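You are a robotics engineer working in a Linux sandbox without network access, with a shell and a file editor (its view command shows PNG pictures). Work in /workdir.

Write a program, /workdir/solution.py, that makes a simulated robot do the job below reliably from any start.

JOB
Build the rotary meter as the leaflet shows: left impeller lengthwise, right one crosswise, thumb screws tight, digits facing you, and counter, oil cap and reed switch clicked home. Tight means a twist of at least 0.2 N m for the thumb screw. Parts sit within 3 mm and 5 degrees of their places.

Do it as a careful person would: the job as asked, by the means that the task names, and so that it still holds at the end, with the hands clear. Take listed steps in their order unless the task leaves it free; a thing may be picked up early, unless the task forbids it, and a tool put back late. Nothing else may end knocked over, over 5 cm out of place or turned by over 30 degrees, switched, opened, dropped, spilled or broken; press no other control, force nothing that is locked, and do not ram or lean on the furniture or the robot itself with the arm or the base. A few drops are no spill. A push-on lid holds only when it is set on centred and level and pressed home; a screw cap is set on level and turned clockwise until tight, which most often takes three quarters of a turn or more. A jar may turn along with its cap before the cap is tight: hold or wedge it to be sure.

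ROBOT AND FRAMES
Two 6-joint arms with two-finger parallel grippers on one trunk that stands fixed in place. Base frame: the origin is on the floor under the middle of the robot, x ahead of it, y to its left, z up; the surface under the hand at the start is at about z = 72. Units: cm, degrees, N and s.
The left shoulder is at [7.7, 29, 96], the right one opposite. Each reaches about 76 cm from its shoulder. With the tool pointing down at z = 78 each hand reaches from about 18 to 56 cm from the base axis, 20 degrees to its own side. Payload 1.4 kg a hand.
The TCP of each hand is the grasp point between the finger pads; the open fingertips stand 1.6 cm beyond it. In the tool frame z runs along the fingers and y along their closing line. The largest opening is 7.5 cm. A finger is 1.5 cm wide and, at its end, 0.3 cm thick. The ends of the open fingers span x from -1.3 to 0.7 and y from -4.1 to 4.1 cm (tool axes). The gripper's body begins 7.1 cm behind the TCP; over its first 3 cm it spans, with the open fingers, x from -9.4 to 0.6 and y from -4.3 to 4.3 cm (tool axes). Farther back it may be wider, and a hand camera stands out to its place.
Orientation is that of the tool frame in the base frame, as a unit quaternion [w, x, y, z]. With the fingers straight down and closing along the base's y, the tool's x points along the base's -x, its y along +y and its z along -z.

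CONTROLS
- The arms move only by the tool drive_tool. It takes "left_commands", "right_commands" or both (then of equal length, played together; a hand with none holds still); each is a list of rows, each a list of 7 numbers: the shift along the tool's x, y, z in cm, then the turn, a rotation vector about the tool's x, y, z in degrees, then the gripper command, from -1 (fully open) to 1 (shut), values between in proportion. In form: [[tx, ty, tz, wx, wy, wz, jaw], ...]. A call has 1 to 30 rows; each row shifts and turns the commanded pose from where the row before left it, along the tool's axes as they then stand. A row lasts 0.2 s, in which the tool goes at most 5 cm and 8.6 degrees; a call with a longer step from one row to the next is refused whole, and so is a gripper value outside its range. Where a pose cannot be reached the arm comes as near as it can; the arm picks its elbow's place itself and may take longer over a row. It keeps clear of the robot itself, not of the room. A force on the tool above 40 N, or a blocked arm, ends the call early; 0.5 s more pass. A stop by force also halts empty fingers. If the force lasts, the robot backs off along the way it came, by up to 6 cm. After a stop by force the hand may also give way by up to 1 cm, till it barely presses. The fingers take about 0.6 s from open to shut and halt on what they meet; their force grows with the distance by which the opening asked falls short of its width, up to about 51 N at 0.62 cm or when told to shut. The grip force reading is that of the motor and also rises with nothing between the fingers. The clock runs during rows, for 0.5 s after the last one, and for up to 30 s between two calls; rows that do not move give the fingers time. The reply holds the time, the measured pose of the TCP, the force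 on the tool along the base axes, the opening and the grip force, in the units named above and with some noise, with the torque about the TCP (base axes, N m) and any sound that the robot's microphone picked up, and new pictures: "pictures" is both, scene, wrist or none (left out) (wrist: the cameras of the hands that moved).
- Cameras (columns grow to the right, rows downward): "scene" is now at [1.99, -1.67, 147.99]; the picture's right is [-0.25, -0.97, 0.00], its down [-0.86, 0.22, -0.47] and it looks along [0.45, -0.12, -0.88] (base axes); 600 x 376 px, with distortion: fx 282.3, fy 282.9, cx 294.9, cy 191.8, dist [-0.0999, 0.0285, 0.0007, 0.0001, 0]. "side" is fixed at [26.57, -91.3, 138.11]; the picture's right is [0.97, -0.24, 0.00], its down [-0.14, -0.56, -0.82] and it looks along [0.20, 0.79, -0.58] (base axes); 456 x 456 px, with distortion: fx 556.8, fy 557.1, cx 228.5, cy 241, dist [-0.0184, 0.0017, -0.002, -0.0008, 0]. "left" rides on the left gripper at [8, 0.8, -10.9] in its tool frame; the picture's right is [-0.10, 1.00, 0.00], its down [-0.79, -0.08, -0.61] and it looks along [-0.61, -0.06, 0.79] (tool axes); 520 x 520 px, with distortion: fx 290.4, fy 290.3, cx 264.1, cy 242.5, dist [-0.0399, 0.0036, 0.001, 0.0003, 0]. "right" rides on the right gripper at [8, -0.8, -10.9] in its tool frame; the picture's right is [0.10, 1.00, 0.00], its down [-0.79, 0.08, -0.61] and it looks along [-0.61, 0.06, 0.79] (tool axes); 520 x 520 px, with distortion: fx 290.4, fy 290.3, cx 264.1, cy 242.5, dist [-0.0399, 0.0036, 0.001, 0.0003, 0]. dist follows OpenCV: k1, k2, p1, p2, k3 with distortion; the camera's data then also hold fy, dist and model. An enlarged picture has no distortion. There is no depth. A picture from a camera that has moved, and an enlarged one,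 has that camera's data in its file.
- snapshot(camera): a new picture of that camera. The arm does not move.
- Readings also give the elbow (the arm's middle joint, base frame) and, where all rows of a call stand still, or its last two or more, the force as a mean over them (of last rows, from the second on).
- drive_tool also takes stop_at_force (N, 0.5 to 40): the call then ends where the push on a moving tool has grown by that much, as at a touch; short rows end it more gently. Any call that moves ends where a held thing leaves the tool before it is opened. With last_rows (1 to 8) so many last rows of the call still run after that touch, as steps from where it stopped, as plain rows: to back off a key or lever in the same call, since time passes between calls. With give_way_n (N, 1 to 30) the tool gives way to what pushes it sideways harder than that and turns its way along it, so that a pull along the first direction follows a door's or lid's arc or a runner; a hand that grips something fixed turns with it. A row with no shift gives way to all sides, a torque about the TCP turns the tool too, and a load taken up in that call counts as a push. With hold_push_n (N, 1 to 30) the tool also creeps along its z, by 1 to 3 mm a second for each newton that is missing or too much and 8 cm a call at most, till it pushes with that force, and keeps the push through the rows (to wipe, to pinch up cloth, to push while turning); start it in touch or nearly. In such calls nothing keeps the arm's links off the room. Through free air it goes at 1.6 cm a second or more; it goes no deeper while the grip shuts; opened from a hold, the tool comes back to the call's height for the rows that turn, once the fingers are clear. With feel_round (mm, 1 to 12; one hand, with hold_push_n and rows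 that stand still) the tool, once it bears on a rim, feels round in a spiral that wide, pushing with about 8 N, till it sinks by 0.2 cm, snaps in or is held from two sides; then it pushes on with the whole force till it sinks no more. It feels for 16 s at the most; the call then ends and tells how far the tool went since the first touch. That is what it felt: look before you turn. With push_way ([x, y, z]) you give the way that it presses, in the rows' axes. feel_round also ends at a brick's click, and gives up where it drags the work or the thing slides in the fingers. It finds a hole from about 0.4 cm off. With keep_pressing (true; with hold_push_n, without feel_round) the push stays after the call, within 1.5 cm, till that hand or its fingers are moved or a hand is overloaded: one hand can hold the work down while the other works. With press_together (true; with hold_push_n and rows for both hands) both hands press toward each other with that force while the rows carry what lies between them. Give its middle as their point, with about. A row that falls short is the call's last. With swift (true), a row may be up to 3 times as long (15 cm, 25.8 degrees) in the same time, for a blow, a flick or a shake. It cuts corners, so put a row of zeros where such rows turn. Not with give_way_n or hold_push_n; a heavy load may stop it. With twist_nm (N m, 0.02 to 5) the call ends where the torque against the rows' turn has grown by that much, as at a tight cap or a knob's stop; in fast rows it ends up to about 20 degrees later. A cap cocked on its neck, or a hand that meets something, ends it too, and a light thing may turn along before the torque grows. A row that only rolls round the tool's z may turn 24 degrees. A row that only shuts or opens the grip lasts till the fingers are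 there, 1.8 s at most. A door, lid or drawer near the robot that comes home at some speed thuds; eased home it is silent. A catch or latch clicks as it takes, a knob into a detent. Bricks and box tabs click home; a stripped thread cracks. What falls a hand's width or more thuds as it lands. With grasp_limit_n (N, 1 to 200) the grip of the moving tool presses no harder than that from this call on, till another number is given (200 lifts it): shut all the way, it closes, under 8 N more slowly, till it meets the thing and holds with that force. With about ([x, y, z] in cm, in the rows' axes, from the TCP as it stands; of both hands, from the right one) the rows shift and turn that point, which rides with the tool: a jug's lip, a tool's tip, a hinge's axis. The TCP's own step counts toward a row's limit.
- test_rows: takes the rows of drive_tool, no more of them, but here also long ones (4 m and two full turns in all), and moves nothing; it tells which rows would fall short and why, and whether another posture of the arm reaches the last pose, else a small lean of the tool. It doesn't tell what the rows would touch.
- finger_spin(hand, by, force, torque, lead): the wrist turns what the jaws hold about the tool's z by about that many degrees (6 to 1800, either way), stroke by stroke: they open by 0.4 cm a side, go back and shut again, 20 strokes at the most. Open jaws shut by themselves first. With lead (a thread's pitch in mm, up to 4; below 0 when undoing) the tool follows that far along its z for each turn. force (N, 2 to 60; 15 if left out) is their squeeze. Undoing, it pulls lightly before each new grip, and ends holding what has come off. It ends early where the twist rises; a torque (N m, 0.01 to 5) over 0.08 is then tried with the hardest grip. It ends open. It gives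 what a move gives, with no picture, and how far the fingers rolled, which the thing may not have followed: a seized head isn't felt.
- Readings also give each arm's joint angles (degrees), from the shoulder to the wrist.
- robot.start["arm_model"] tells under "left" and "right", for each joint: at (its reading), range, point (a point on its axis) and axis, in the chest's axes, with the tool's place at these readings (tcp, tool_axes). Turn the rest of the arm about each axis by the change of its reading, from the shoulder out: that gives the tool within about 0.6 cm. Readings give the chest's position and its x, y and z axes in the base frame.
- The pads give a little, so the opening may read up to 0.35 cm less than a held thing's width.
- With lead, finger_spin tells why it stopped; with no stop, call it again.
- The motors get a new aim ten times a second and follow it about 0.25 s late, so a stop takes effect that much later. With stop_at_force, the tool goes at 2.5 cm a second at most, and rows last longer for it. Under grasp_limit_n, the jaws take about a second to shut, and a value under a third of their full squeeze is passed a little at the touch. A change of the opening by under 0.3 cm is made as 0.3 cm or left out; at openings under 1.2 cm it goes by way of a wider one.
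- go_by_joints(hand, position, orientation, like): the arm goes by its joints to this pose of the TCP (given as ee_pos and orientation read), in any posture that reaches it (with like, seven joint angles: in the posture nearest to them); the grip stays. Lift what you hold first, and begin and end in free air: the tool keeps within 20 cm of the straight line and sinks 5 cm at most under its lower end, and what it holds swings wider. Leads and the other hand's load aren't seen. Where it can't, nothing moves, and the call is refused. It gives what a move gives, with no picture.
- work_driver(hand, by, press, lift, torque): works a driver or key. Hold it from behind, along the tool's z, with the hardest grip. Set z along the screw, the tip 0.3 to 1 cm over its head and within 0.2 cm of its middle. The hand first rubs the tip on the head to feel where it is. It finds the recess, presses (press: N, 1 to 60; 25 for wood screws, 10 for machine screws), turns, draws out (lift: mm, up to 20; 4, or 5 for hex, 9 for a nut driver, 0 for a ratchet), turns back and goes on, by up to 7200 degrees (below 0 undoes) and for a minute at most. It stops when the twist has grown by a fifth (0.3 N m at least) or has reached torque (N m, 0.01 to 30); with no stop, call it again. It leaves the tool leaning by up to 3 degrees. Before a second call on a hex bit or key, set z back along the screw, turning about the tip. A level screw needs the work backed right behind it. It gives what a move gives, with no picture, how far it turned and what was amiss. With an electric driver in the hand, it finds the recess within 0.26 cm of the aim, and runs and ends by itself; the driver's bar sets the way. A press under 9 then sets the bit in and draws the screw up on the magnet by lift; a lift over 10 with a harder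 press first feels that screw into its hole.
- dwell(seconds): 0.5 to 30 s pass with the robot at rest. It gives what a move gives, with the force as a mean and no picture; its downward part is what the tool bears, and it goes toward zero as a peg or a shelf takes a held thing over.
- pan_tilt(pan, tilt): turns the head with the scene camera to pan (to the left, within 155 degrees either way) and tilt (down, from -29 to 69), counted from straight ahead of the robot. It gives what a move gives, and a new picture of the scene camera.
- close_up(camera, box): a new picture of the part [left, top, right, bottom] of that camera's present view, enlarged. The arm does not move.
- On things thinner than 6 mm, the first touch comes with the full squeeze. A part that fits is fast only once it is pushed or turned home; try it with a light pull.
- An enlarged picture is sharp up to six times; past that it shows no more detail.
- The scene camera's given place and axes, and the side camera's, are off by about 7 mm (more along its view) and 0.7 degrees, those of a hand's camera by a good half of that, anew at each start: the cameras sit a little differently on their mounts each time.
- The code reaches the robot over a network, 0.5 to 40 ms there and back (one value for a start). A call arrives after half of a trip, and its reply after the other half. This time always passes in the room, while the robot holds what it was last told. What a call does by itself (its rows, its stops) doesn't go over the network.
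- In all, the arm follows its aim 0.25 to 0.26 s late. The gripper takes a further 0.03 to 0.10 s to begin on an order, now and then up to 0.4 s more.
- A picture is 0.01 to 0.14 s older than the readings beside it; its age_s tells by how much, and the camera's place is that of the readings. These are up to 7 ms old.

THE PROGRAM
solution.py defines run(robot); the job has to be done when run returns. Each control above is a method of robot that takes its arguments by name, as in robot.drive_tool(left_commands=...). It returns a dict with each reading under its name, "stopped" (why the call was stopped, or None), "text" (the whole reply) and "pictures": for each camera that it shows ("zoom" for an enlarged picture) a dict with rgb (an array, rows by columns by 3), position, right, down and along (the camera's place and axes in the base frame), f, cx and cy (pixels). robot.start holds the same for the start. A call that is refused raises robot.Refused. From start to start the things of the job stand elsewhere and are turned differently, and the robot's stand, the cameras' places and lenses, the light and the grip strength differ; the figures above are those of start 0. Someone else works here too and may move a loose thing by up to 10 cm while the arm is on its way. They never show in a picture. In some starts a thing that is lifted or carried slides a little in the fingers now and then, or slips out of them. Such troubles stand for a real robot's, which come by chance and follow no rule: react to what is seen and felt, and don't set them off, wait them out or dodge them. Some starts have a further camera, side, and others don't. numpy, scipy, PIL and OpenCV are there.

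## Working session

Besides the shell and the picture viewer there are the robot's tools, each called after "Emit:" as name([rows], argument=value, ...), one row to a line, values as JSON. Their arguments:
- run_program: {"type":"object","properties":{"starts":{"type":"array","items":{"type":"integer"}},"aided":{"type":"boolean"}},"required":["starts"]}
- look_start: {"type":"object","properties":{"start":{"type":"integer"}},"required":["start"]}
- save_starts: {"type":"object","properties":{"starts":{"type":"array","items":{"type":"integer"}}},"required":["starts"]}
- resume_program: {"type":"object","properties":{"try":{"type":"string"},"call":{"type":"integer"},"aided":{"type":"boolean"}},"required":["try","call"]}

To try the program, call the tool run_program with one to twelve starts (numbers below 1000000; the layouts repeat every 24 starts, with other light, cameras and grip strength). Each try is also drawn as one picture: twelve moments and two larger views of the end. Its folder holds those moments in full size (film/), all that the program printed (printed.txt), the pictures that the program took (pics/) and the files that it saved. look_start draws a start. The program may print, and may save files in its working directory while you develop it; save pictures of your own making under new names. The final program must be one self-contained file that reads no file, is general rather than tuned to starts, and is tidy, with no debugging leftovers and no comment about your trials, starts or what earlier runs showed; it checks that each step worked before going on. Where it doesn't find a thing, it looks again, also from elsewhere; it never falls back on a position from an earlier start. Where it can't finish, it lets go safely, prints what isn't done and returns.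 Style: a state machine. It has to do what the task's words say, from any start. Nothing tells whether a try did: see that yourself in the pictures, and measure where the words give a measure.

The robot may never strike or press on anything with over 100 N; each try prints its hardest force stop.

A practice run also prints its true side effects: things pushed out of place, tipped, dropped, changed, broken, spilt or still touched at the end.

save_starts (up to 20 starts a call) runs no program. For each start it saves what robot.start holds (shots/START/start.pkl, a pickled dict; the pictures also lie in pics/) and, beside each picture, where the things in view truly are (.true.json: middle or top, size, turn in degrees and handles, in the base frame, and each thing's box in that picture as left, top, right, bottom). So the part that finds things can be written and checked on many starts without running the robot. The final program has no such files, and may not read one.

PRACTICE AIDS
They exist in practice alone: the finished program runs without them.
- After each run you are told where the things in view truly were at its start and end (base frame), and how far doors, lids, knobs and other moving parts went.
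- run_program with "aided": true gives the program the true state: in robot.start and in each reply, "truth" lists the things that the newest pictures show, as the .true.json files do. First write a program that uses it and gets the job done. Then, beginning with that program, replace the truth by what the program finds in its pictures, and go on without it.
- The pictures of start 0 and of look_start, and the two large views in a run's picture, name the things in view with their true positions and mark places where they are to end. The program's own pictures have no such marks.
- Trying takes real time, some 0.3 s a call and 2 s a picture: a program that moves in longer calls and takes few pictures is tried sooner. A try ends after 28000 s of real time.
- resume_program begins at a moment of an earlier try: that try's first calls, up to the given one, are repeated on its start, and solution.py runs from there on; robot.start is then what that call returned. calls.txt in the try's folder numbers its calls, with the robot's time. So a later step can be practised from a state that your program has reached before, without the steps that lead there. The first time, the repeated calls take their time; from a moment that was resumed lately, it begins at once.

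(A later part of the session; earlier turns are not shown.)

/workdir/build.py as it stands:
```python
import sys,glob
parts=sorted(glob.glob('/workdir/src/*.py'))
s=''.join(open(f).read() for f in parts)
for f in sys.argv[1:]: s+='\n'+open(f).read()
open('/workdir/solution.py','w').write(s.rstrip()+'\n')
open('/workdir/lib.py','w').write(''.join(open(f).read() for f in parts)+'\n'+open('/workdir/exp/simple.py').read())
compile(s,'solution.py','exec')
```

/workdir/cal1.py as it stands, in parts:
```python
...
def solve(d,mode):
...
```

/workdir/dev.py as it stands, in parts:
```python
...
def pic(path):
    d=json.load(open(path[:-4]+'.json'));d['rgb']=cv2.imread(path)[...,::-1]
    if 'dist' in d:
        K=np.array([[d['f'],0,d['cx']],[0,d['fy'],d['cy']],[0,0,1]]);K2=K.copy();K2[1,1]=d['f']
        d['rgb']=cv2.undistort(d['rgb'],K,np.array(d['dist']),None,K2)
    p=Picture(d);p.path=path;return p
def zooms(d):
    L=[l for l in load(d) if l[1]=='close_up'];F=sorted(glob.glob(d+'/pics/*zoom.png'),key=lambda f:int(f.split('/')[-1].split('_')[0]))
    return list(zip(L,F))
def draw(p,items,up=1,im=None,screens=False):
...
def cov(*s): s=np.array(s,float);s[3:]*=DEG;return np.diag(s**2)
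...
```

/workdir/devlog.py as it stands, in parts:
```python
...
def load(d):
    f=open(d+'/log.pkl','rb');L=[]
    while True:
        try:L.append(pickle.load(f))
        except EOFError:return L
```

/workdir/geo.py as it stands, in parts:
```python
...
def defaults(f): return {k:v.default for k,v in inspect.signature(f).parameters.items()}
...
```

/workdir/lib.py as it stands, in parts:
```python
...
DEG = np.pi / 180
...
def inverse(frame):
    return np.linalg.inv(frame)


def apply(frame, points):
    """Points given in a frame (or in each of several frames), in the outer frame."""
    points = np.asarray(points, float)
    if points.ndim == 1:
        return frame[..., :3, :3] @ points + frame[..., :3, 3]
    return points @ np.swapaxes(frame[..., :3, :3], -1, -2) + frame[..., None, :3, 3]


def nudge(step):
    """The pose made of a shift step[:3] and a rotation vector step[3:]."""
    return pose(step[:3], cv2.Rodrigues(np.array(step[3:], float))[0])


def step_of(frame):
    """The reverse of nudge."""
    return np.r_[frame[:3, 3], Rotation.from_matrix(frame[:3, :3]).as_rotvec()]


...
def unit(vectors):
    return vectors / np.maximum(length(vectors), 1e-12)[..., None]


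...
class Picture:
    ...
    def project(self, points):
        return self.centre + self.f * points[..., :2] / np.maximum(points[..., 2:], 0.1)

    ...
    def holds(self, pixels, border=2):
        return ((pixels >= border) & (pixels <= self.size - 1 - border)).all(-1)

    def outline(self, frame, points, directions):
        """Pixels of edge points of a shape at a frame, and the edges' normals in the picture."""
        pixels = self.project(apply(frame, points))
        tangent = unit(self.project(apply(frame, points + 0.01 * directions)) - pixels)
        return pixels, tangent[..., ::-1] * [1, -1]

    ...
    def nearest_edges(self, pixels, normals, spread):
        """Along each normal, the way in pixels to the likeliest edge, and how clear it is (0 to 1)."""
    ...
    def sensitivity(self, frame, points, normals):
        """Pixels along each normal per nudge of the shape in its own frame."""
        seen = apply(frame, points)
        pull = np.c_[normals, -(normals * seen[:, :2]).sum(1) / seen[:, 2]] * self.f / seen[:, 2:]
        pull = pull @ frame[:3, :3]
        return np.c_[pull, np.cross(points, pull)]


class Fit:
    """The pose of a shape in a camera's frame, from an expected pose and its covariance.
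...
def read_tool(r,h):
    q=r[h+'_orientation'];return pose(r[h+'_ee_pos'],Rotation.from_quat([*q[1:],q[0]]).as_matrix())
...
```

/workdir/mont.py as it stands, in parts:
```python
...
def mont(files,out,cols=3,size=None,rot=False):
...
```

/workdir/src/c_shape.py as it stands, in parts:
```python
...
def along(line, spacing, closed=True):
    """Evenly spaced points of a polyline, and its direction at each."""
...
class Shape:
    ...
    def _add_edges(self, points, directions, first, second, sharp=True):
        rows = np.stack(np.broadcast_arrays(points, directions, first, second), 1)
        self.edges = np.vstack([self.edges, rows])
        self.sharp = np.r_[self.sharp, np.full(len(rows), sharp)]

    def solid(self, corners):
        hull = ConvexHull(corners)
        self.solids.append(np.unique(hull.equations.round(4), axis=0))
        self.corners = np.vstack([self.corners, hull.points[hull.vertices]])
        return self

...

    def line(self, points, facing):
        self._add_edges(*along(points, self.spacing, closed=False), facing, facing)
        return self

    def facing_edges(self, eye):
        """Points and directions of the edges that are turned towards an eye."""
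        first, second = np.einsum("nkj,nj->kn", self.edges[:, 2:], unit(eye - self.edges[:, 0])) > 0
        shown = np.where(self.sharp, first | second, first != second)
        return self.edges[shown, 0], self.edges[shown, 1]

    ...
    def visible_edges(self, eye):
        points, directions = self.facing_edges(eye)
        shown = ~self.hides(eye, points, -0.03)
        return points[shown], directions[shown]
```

View /tmp/m.png

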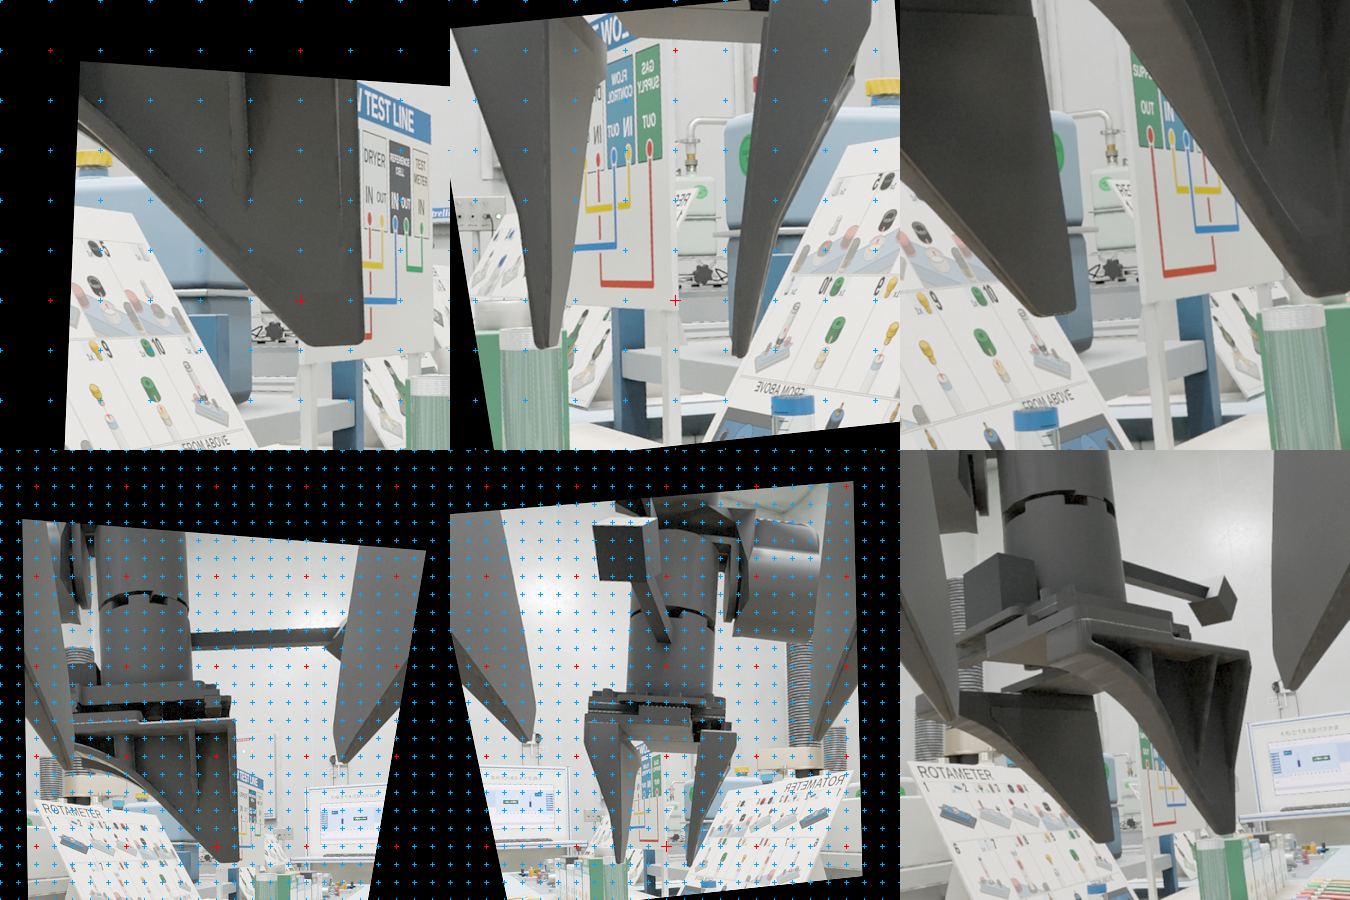

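```bash
cd /workdir; python3 - <<'E'
s=open('src/c_shape.py').read()
a=s.index('    def line(self');b=s.index('    def facing_edges')
s=s[:a]+'''    def loft(self, sections):
        """A solid through a row of cross-sections, of which only the outline is matched."""
        for k, (near, far) in enumerate(zip(sections, sections[1:])):
            self.solid(np.vstack([near, far]))
            faces = unit(np.cross(np.roll(near, -1, 0) - near, far - near))
            faces *= np.sign(((near - near.mean(0)) * faces).sum(1))[:, None]
            for i, face in enumerate(faces):
                self._add_edges(*along([near[i], far[i]], self.spacing, False), face, faces[i - 1], False)
                if k == 0:
                    end = unit(near.mean(0) - far.mean(0)) * [0, 0, 1]
                    self._add_edges(*along([near[i - 1], near[i]], self.spacing / 2, False), faces[i - 1], end, False)
        return self

'''+s[b:]
open('src/c_shape.py','w').write(s)
E
python3 build.py; cat >> geo.py <<'E'
def fingers(w,f0=0.65,f1=0.65,f2=0.65,b0=-0.5,b1=-2.9,b2=-4.4,t0=0.27,t1=0.75,t2=1.4,zk=-1.2,i0=0.,i1=0.,i2=0.):
    s=Shape(0.12)
    for k in(-1,1):
        s.loft([np.array([(f,k*(w/2+i),z),(f,k*(w/2+t),z),(b,k*(w/2+t),z),(b,k*(w/2+i),z)]) for f,b,i,t,z in((f0,b0,i0,t0,1.6),(f1,b1,i1,t1,zk),(f2,b2,i2,t2,-2.8))])
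    return s
MOUNT={'left':nudge([8,.8,-10.9,-0.4964,-0.5471,1.6017]),'right':nudge([8,-.8,-10.9,-0.5335,-0.4838,1.4156])}
E
cat > fing.py <<'E'
from geo import *
from scipy.spatial import cKDTree
G=[]
for s in range(12):
    d=f'runs/009_start{s}';Z=zooms(d);L=load(d);h=Z[-1][0][2]['camera']
    G.append(dict(h=h,T=inverse(MOUNT[h]),T0=inverse(MOUNT[h]),v=[(pic(f),L[l[0]-1][3][h+'_width']) for l,f in Z[-3:]],own=1))
d='runs/010_start0';Z=zooms(d);L=load(d)
for i in range(0,10,2):
    l,f=Z[i];p=pic(f);r=L[l[0]-1][3];T=inverse(p.stated)@read_tool(r,'right');G.append(dict(h='x',T=T,T0=T,v=[(p,r['right_width']),(pic(Z[i+1][1]),r['right_width'])],own=0))
P=defaults(fingers);P.pop('w');free=list(P);n=len(free)
def adj(T):
    R=T[:3,:3];A=np.zeros((6,6));A[:3,:3]=A[3:,3:]=R;A[:3,3:]=np.cross(T[:3,3],R.T).T;return A
for g in G:
    A=adj(inverse(g['T0']));C=A@cov(.25,.25,.4,.25,.25,.25)@A.T if g['own'] else cov(1,1,1,3,3,3);g['K']=np.linalg.inv(C)
    p,w=g['v'][0 if g['own'] else 1];g['T']=Fit(p,fingers(w),g['T0'],C).frame
for sp in(8,6,4,3,2,2,1.5,1.5,1.2,1.2):
    H=np.eye(n)*30;H[0,0]=1e6;b=np.zeros(n);st=[];sc=[]
    for g in G:
        Hp=g['K']*10;gp=-Hp@step_of(inverse(g['T0'])@g['T']);X=np.zeros((n,6));T=g['T'];eye=inverse(T)[:3,3]
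        for p,w in g['v']:
            Q,D=fingers(w,**P).visible_edges(eye);ok=p.holds(p.project(apply(T,Q)));Q,D=Q[ok],D[ok]
            px_,nr=p.outline(T,Q,D);m,c=p.nearest_edges(px_,nr,sp*1.3);J=p.sensitivity(T,Q,nr);S=np.zeros((len(Q),n))
            for k,name in enumerate(free):
                A,DA=fingers(w,**{**P,name:P[name]+.01}).facing_edges(eye);i=cKDTree(np.c_[A,DA*.3]).query(np.c_[Q,D*.3])[1];A=A[i]-DA[i]*((A[i]-Q)*DA[i]).sum(1)[:,None]
                S[:,k]=(np.clip((A-Q)/.01,-1.2,1.2)*J[:,:3]).sum(1)
            W=c/(1+(m/sp)**2)**2;Hp=Hp+J.T@(W[:,None]*J);gp+=J.T@(W*m);X+=S.T@(W[:,None]*J);H+=S.T@(W[:,None]*S);b+=S.T@(W*m);sc.append((c*np.exp(-.5*m**2)).mean())
        Hi=np.linalg.inv(Hp);H-=X@Hi@X.T;b-=X@Hi@gp;st.append((Hi,gp,X))
    dd=np.linalg.solve(H,b)
    for k,x in zip(free,dd):P[k]+=x
    for g,(Hi,gp,X) in zip(G,st):g['T']=g['T']@nudge(Hi@(gp-X.T@dd))
print(np.array(sc),{k:round(float(v),3) for k,v in P.items()})
E=np.array([step_of(g['T0']@inverse(g['T']))/[1,1,1,DEG,DEG,DEG] for g in G if g['own']]);print(E.mean(0),E.std(0))
mont([draw(p,[(fingers(w,**P),g['T'])]) for g,i in((G[1],1),(G[5],2),(G[12],0),(G[14],0)) for p,w in g['v'][i:i+1]],'/tmp/m.png',4,400)
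E
time ./py fing.py
```

```text
[0.9  0.81 0.72 0.88 0.8  0.75 0.86 0.81 0.69 0.92 0.84 0.76 0.89 0.8  0.67 0.9  0.79 0.75 0.89 0.81 0.76 0.92 0.83 0.76 0.81 0.78 0.62 0.35 0.09 0.16 0.92 0.83 0.72 0.9  0.84 0.73 0.85 0.92 0.83
 0.9  0.82 0.89 0.83 0.88 0.71 0.81] {'f0': 0.65, 'f1': 0.633, 'f2': 0.652, 'b0': -0.506, 'b1': -2.82, 'b2': -4.415, 't0': 0.285, 't1': 0.767, 't2': 1.471, 'zk': -1.058, 'i0': -0.003, 'i1': 0.06, 'i2': 0.197}
[-0.08  0.05 -0.17 -0.02  0.02  0.05] [0.31 0.22 0.29 0.12 0.14 0.21]
real	0m18.590s
user	0m18.114s
sys	0m0.464s
```

View /tmp/m.png

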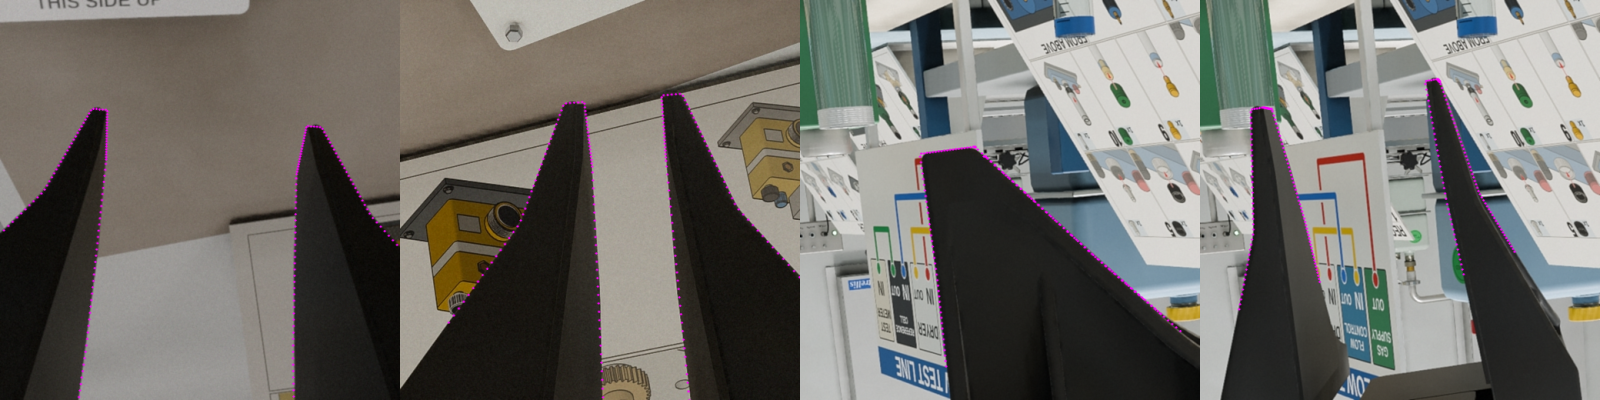

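```bash
cd /workdir && ls -la . src exp runs && wc -l src/*.py *.py exp/*.py
```

```text
.:
total 224
drwxr-xr-x  8 agent agent  4096 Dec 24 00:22 .
drwxr-xr-x 22 root  root   4096 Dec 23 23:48 ..
-rw-r--r--  1 agent agent   353 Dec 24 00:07 build.py
-rw-r--r--  1 agent agent 88143 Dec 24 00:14 cal.pkl
-rw-r--r--  1 agent agent  1983 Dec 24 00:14 cal1.py
-rw-r--r--  1 agent agent  4302 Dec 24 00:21 dev.py
-rw-r--r--  1 agent agent   710 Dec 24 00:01 devlog.py
drwxr-xr-x  2 agent agent  4096 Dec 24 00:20 exp
-rw-r--r--  1 agent agent  2323 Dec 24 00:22 fing.py
-rw-r--r--  1 agent agent  4809 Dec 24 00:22 geo.py
-rw-r--r--  1 agent agent  1256 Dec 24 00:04 kin0.py
-rw-r--r--  1 agent agent 24398 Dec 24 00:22 lib.py
-rw-r--r--  1 agent agent   666 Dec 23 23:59 mont.py
drwxr-xr-x  2 agent agent  4096 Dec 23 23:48 pics
-rw-r--r--  1 agent agent   956 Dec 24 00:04 plot.py
-rwxr-xr-x  1 agent agent   134 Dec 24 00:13 py
drwxr-xr-x 24 agent agent  4096 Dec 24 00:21 runs
drwxr-xr-x 26 agent agent  4096 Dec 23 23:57 shots
-rw-r--r--  1 agent agent 22720 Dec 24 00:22 solution.py
drwxr-xr-x  2 agent agent  4096 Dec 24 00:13 src
drwxr-xr-x  3 agent agent  4096 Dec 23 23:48 start0
-rw-r--r--  1 agent agent   642 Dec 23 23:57 tr.py

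exp:
total 24
drwxr-xr-x 2 agent agent 4096 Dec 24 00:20 .
drwxr-xr-x 8 agent agent 4096 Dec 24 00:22 ..
-rw-r--r-- 1 agent agent 1791 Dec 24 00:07 e1.py
-rw-r--r-- 1 agent agent 1260 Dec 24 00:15 e2.py
-rw-r--r-- 1 agent agent 1372 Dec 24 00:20 e3.py
-rw-r--r-- 1 agent agent 1675 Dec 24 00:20 simple.py

runs:
total 96
drwxr-xr-x 24 agent agent 4096 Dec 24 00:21 .
drwxr-xr-x  8 agent agent 4096 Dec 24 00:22 ..
drwxr-xr-x  4 agent agent 4096 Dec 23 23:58 003_start0
drwxr-xr-x  4 agent agent 4096 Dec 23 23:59 004_start0
drwxr-xr-x  4 agent agent 4096 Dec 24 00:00 005_start0
drwxr-xr-x  4 agent agent 4096 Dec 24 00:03 006_start0
drwxr-xr-x  4 agent agent 4096 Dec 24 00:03 006_start1
drwxr-xr-x  4 agent agent 4096 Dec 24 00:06 007_start0
drwxr-xr-x  4 agent agent 4096 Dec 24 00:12 008_start0
drwxr-xr-x  4 agent agent 4096 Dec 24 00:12 008_start12
drwxr-xr-x  4 agent agent 4096 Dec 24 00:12 008_start5
drwxr-xr-x  4 agent agent 4096 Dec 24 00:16 009_start0
drwxr-xr-x  4 agent agent 4096 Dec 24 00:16 009_start1
drwxr-xr-x  4 agent agent 4096 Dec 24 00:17 009_start10
drwxr-xr-x  4 agent agent 4096 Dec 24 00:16 009_start11
drwxr-xr-x  4 agent agent 4096 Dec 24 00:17 009_start2
drwxr-xr-x  4 agent agent 4096 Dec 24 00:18 009_start3
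drwxr-xr-x  4 agent agent 4096 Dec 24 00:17 009_start4
drwxr-xr-x  4 agent agent 4096 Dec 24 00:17 009_start5
drwxr-xr-x  4 agent agent 4096 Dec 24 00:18 009_start6
drwxr-xr-x  4 agent agent 4096 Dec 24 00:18 009_start7
drwxr-xr-x  4 agent agent 4096 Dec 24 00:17 009_start8
drwxr-xr-x  4 agent agent 4096 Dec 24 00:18 009_start9
drwxr-xr-x  4 agent agent 4096 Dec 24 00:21 010_start0

src:
total 36
drwxr-xr-x 2 agent agent  4096 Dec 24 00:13 .
drwxr-xr-x 8 agent agent  4096 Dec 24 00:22 ..
-rw-r--r-- 1 agent agent  2357 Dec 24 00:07 a_geom.py
-rw-r--r-- 1 agent agent  3426 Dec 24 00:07 b_kin.py
-rw-r--r-- 1 agent agent  6468 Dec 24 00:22 c_shape.py
-rw-r--r-- 1 agent agent 10471 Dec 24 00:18 e_picture.py
   86 src/a_geom.py
   68 src/b_kin.py
  124 src/c_shape.py
  201 src/e_picture.py
    7 build.py
   33 cal1.py
   69 dev.py
   17 devlog.py
   33 fing.py
   62 geo.py
   27 kin0.py
  512 lib.py
   13 mont.py
   14 plot.py
  477 solution.py
   13 tr.py
   26 exp/e1.py
   25 exp/e2.py
   24 exp/e3.py
   32 exp/simple.py
 1863 total
```

```bash
cd /workdir && cat src/a_geom.py src/b_kin.py src/c_shape.py
```

```text
import itertools

import cv2
import numpy as np
from scipy.spatial import ConvexHull
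from scipy.spatial.transform import Rotation

DEG = np.pi / 180
UP = np.array([0.0, 0.0, 1.0])


# ---------------------------------------------------------------------------
# Poses: 4 x 4 matrices, lengths in cm, angles in radians
# ---------------------------------------------------------------------------

def pose(position=(0, 0, 0), rotation=None):
    result = np.eye(4)
    result[:3, 3] = position
    if rotation is not None:
        result[:3, :3] = rotation
    return result


def shift(x=0.0, y=0.0, z=0.0):
    return pose((x, y, z))


def turn(axis, angle):
    """Turn about the x, y or z axis; an array of angles gives an array of poses."""
    angle = np.asarray(angle, float)
    i, j = {"x": (1, 2), "y": (2, 0), "z": (0, 1)}[axis]
    result = np.tile(np.eye(4), angle.shape + (1, 1))
    result[..., i, i] = result[..., j, j] = np.cos(angle)
    result[..., j, i] = np.sin(angle)
    result[..., i, j] = -np.sin(angle)
    return result


def inverse(frame):
    return np.linalg.inv(frame)


def apply(frame, points):
    """Points given in a frame (or in each of several frames), in the outer frame."""
    points = np.asarray(points, float)
    if points.ndim == 1:
        return frame[..., :3, :3] @ points + frame[..., :3, 3]
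    return points @ np.swapaxes(frame[..., :3, :3], -1, -2) + frame[..., None, :3, 3]


def nudge(step):
    """The pose made of a shift step[:3] and a rotation vector step[3:]."""
    return pose(step[:3], cv2.Rodrigues(np.array(step[3:], float))[0])


def step_of(frame):
    """The reverse of nudge."""
    return np.r_[frame[:3, 3], Rotation.from_matrix(frame[:3, :3]).as_rotvec()]


def gap_between(start, end):
    """Shift and rotation vector from one pose to another, along the outer axes."""
    spin = Rotation.from_matrix(end[:3, :3] @ start[:3, :3].T).as_rotvec()
    return np.r_[end[:3, 3] - start[:3, 3], spin]


def length(vectors):
    return np.linalg.norm(vectors, axis=-1)


def unit(vectors):
    return vectors / np.maximum(length(vectors), 1e-12)[..., None]


def wrap(angle, period=2 * np.pi):
    return (angle + period / 2) % period - period / 2


def yaw_of(frame):
    return np.arctan2(frame[1, 0], frame[0, 0])


def tilt_of(frame):
    return np.arccos(np.clip(frame[2, 2], -1, 1))


# ---------------------------------------------------------------------------
# Kinematics of one arm
# ---------------------------------------------------------------------------

class Linkage:
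    """Joints: swing, shoulder, elbow, wrist pitch, wrist yaw, roll; alike for both arms."""

    SHOULDER, UPPER, FORE, FORE_SIDE, WRIST, HAND, CRANK = 2.0, 26.4, 24.5, 6.0, 7.39, 16.64, 4.4
    TOOL = pose((HAND, 0, -CRANK), [[0, 0, 1], [0, 1, 0], [-1, 0, 0]])
    LOW = np.array([-140, -80, 24, -84, -82, -113]) * DEG
    HIGH = np.array([140, 110, 165, 84, 82, 113]) * DEG

    def __init__(self, start, side):
        chest = pose(start["chest position"], np.array(start["chest axes"]).T)
        points = apply(chest, start["arm_model"][side]["point"])
        self.base = np.r_[points[0, :2], points[1, 2]]
        self.mirror = 1 if side == "right" else -1

    def from_reading(self, angles):
        swing, shoulder, _, elbow, pitch, yaw, roll = angles
        return np.array([self.mirror * swing, shoulder, elbow, pitch,
                         self.mirror * (90 - yaw), self.mirror * roll]) * DEG

    def frames(self, q):
        """The frame after each joint, and that of the tool."""
        q = np.moveaxis(np.asarray(q), -1, 0)
        links = (pose(self.base) @ turn("z", q[0]),
                 shift(self.SHOULDER) @ turn("y", q[1]),
                 shift(z=self.UPPER) @ turn("y", q[2] - np.pi / 2),
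                 shift(self.FORE, 0, self.FORE_SIDE) @ turn("y", q[3]),
                 shift(self.WRIST) @ turn("z", q[4]),
                 turn("x", q[5]),
                 self.TOOL)
        return list(itertools.accumulate(links, np.matmul))

    def tool(self, q):
        return self.frames(q)[-1]

    def jacobian(self, q, point=(0, 0, 0)):
        """Shift of a point of the tool and turn of the tool per radian of each joint."""
        frames = self.frames(q)
        axes = np.array([frame[:3, k] for frame, k in zip(frames, (2, 1, 1, 1, 2, 0))])
        levers = apply(frames[-1], point) - np.array([frame[:3, 3] for frame in frames[:6]])
        return np.vstack([np.cross(axes, levers).T, axes.T])

    def joints(self, tool):
        """Joint angles for one or many tool poses; beyond its reach the arm comes out straight."""
        hand = tool @ inverse(self.TOOL)
        wrist = hand[..., :3, 3] - self.base
        swing = np.arctan2(wrist[..., 1], wrist[..., 0])
        local = turn("z", -swing) @ hand
        yaw = np.arcsin(np.clip(local[..., 1, 0], -1, 1))
        dip = np.arctan2(-local[..., 2, 0], local[..., 0, 0])
        roll = np.arctan2(-local[..., 1, 2], local[..., 1, 1])
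        out = np.hypot(wrist[..., 0], wrist[..., 1]) - self.SHOULDER - self.WRIST * np.cos(dip)
        up = wrist[..., 2] + self.WRIST * np.sin(dip)
        fore = np.hypot(self.FORE, self.FORE_SIDE)
        bend = np.arccos(np.clip((out ** 2 + up ** 2 - self.UPPER ** 2 - fore ** 2)
                                 / (2 * self.UPPER * fore), -1, 1))
        shoulder = np.arctan2(out, up) - np.arctan2(fore * np.sin(bend), self.UPPER + fore * np.cos(bend))
        elbow = bend + np.arctan2(self.FORE_SIDE, self.FORE)
        return np.stack([swing, shoulder, elbow, dip + np.pi / 2 - shoulder - elbow, yaw, roll], -1)

    def margin(self, q):
        """How far the joints are from the nearest end of their working range."""
        return np.minimum(q - self.LOW, self.HIGH - q).min(-1)


# ---------------------------------------------------------------------------
# Shapes: edges to match in pictures, convex solids that hide things, skin points to keep clear of
# ---------------------------------------------------------------------------

def arc(radius, x=0.0, y=0.0, start=0.0, end=360.0, count=36):
    angles = np.linspace(start, end, count, endpoint=abs(end - start) < 360) * DEG
    return np.c_[x + radius * np.cos(angles), y + radius * np.sin(angles)]


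def oblong(size_x, size_y, radius=0.01, x=0.0, y=0.0):
    """A rectangle with rounded corners, anticlockwise."""
    corners = ((1, 1), (-1, 1), (-1, -1), (1, -1))
    return np.vstack([arc(radius, x + i * (size_x / 2 - radius), y + j * (size_y / 2 - radius),
                          90 * k, 90 * k + 90, 6) for k, (i, j) in enumerate(corners)])


def at_height(outline, z):
    return np.c_[outline, np.full(len(outline), float(z))]


def along(line, spacing, closed=True):
    """Evenly spaced points of a polyline, and its direction at each."""
    line = np.vstack([line, line[:1]]) if closed else np.asarray(line, float)
    legs = np.diff(line, axis=0)
    run = np.r_[0, np.cumsum(length(legs))]
    count = max(16 if closed else 1, round(run[-1] / spacing))
    marks = (np.arange(count) + 0.5) * run[-1] / count
    leg = np.searchsorted(run, marks) - 1
    return line[leg] + unit(legs[leg]) * (marks - run[leg])[:, None], unit(legs[leg])


class Shape:
    def __init__(self, spacing=0.2):
        self.spacing = spacing
        self.edges = np.zeros((0, 4, 3))    # point, direction, normals of the two faces that meet there
        self.sharp = np.zeros(0, bool)      # the other edges show only where they are the outline
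        self.solids = []                    # the bounding planes of each convex piece
        self.corners = np.zeros((0, 3))
        self.skin = np.zeros((0, 3))

    def _add_edges(self, points, directions, first, second, sharp=True):
        rows = np.stack(np.broadcast_arrays(points, directions, first, second), 1)
        self.edges = np.vstack([self.edges, rows])
        self.sharp = np.r_[self.sharp, np.full(len(rows), sharp)]

    def solid(self, corners):
        hull = ConvexHull(corners)
        self.solids.append(np.unique(hull.equations.round(4), axis=0))
        self.corners = np.vstack([self.corners, hull.points[hull.vertices]])
        return self

    def block(self, outline, bottom, top, frame=np.eye(4)):
        """A convex prism that takes up room but has no edges to match."""
        rim = along(outline, 2 * self.spacing)[0]
        levels = np.linspace(bottom, top, 2 + int((top - bottom) / (4 * self.spacing)))
        middle = rim.mean(0)
        rings = 1 + int(length(rim - middle).min() / (4 * self.spacing))
        lid = [at_height(middle + (rim[::2] - middle) * k / rings, top) for k in range(1, rings)]
        self.skin = np.vstack([self.skin, apply(frame, np.vstack([at_height(rim, z) for z in levels] + lid))])
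        return self.solid(apply(frame, np.vstack([at_height(outline[::2], z) for z in (bottom, top)])))

    def wall(self, outline, bottom, top, frame=np.eye(4), rims=(True, True)):
        """The edges of a prism: its lower and upper rim and the lines along its side."""
        def outward(directions):
            return np.cross(directions, UP) @ frame[:3, :3].T

        for z, facing, wanted in zip((bottom, top), (-1, 1), rims):
            if wanted:
                points, directions = along(at_height(outline, z), self.spacing)
                self._add_edges(apply(frame, points), directions @ frame[:3, :3].T,
                                outward(directions), facing * frame[:3, 2])
        sides = outward(unit(at_height(np.roll(outline, -1, 0) - outline, 0)))
        heights = along([[bottom], [top]], self.spacing, closed=False)[0][:, 0]
        for z in heights:
            self._add_edges(apply(frame, at_height(outline, z)), frame[:3, 2],
                            sides, np.roll(sides, 1, 0), sharp=False)
        return self

    def prism(self, outline, bottom, top, frame=np.eye(4), rims=(True, True)):
        return self.block(outline, bottom, top, frame).wall(outline, bottom, top, frame, rims)

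    def mark(self, outline, z, frame=np.eye(4), facing=1):
        """A closed line on a flat face: the rim of a hole, or a change of colour."""
        points, directions = along(apply(frame, at_height(outline, z)), self.spacing)
        self._add_edges(points, directions, facing * frame[:3, 2], facing * frame[:3, 2])
        return self

    def loft(self, sections):
        """A solid through a row of cross-sections, of which only the outline is matched."""
        for k, (near, far) in enumerate(zip(sections, sections[1:])):
            self.solid(np.vstack([near, far]))
            faces = unit(np.cross(np.roll(near, -1, 0) - near, far - near))
            faces *= np.sign(((near - near.mean(0)) * faces).sum(1))[:, None]
            for i, face in enumerate(faces):
                self._add_edges(*along([near[i], far[i]], self.spacing, False), face, faces[i - 1], False)
                if k == 0:
                    end = unit(near.mean(0) - far.mean(0)) * [0, 0, 1]
                    self._add_edges(*along([near[i - 1], near[i]], self.spacing / 2, False), faces[i - 1], end, False)
        return self

    def facing_edges(self, eye):
        """Points and directions of the edges that are turned towards an eye."""
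        first, second = np.einsum("nkj,nj->kn", self.edges[:, 2:], unit(eye - self.edges[:, 0])) > 0
        shown = np.where(self.sharp, first | second, first != second)
        return self.edges[shown, 0], self.edges[shown, 1]

    def hides(self, eye, points, grown):
        """Which points lie in or behind this shape, grown by a margin, as seen from an eye."""
        hidden = np.zeros(len(points), bool)
        for planes in self.solids:
            outside = planes[:, :3] @ eye + planes[:, 3] - grown
            slope = (points - eye) @ planes[:, :3].T
            cut = -outside / np.where(abs(slope) < 1e-9, 1e-9, slope)
            enters = np.where(slope <= -1e-9, cut, 0).max(1, initial=0)
            leaves = np.where(slope > -1e-9, cut, 1).min(1, initial=1)
            hidden |= enters < leaves
        return hidden

    def visible_edges(self, eye):
        points, directions = self.facing_edges(eye)
        shown = ~self.hides(eye, points, -0.03)
        return points[shown], directions[shown]
```

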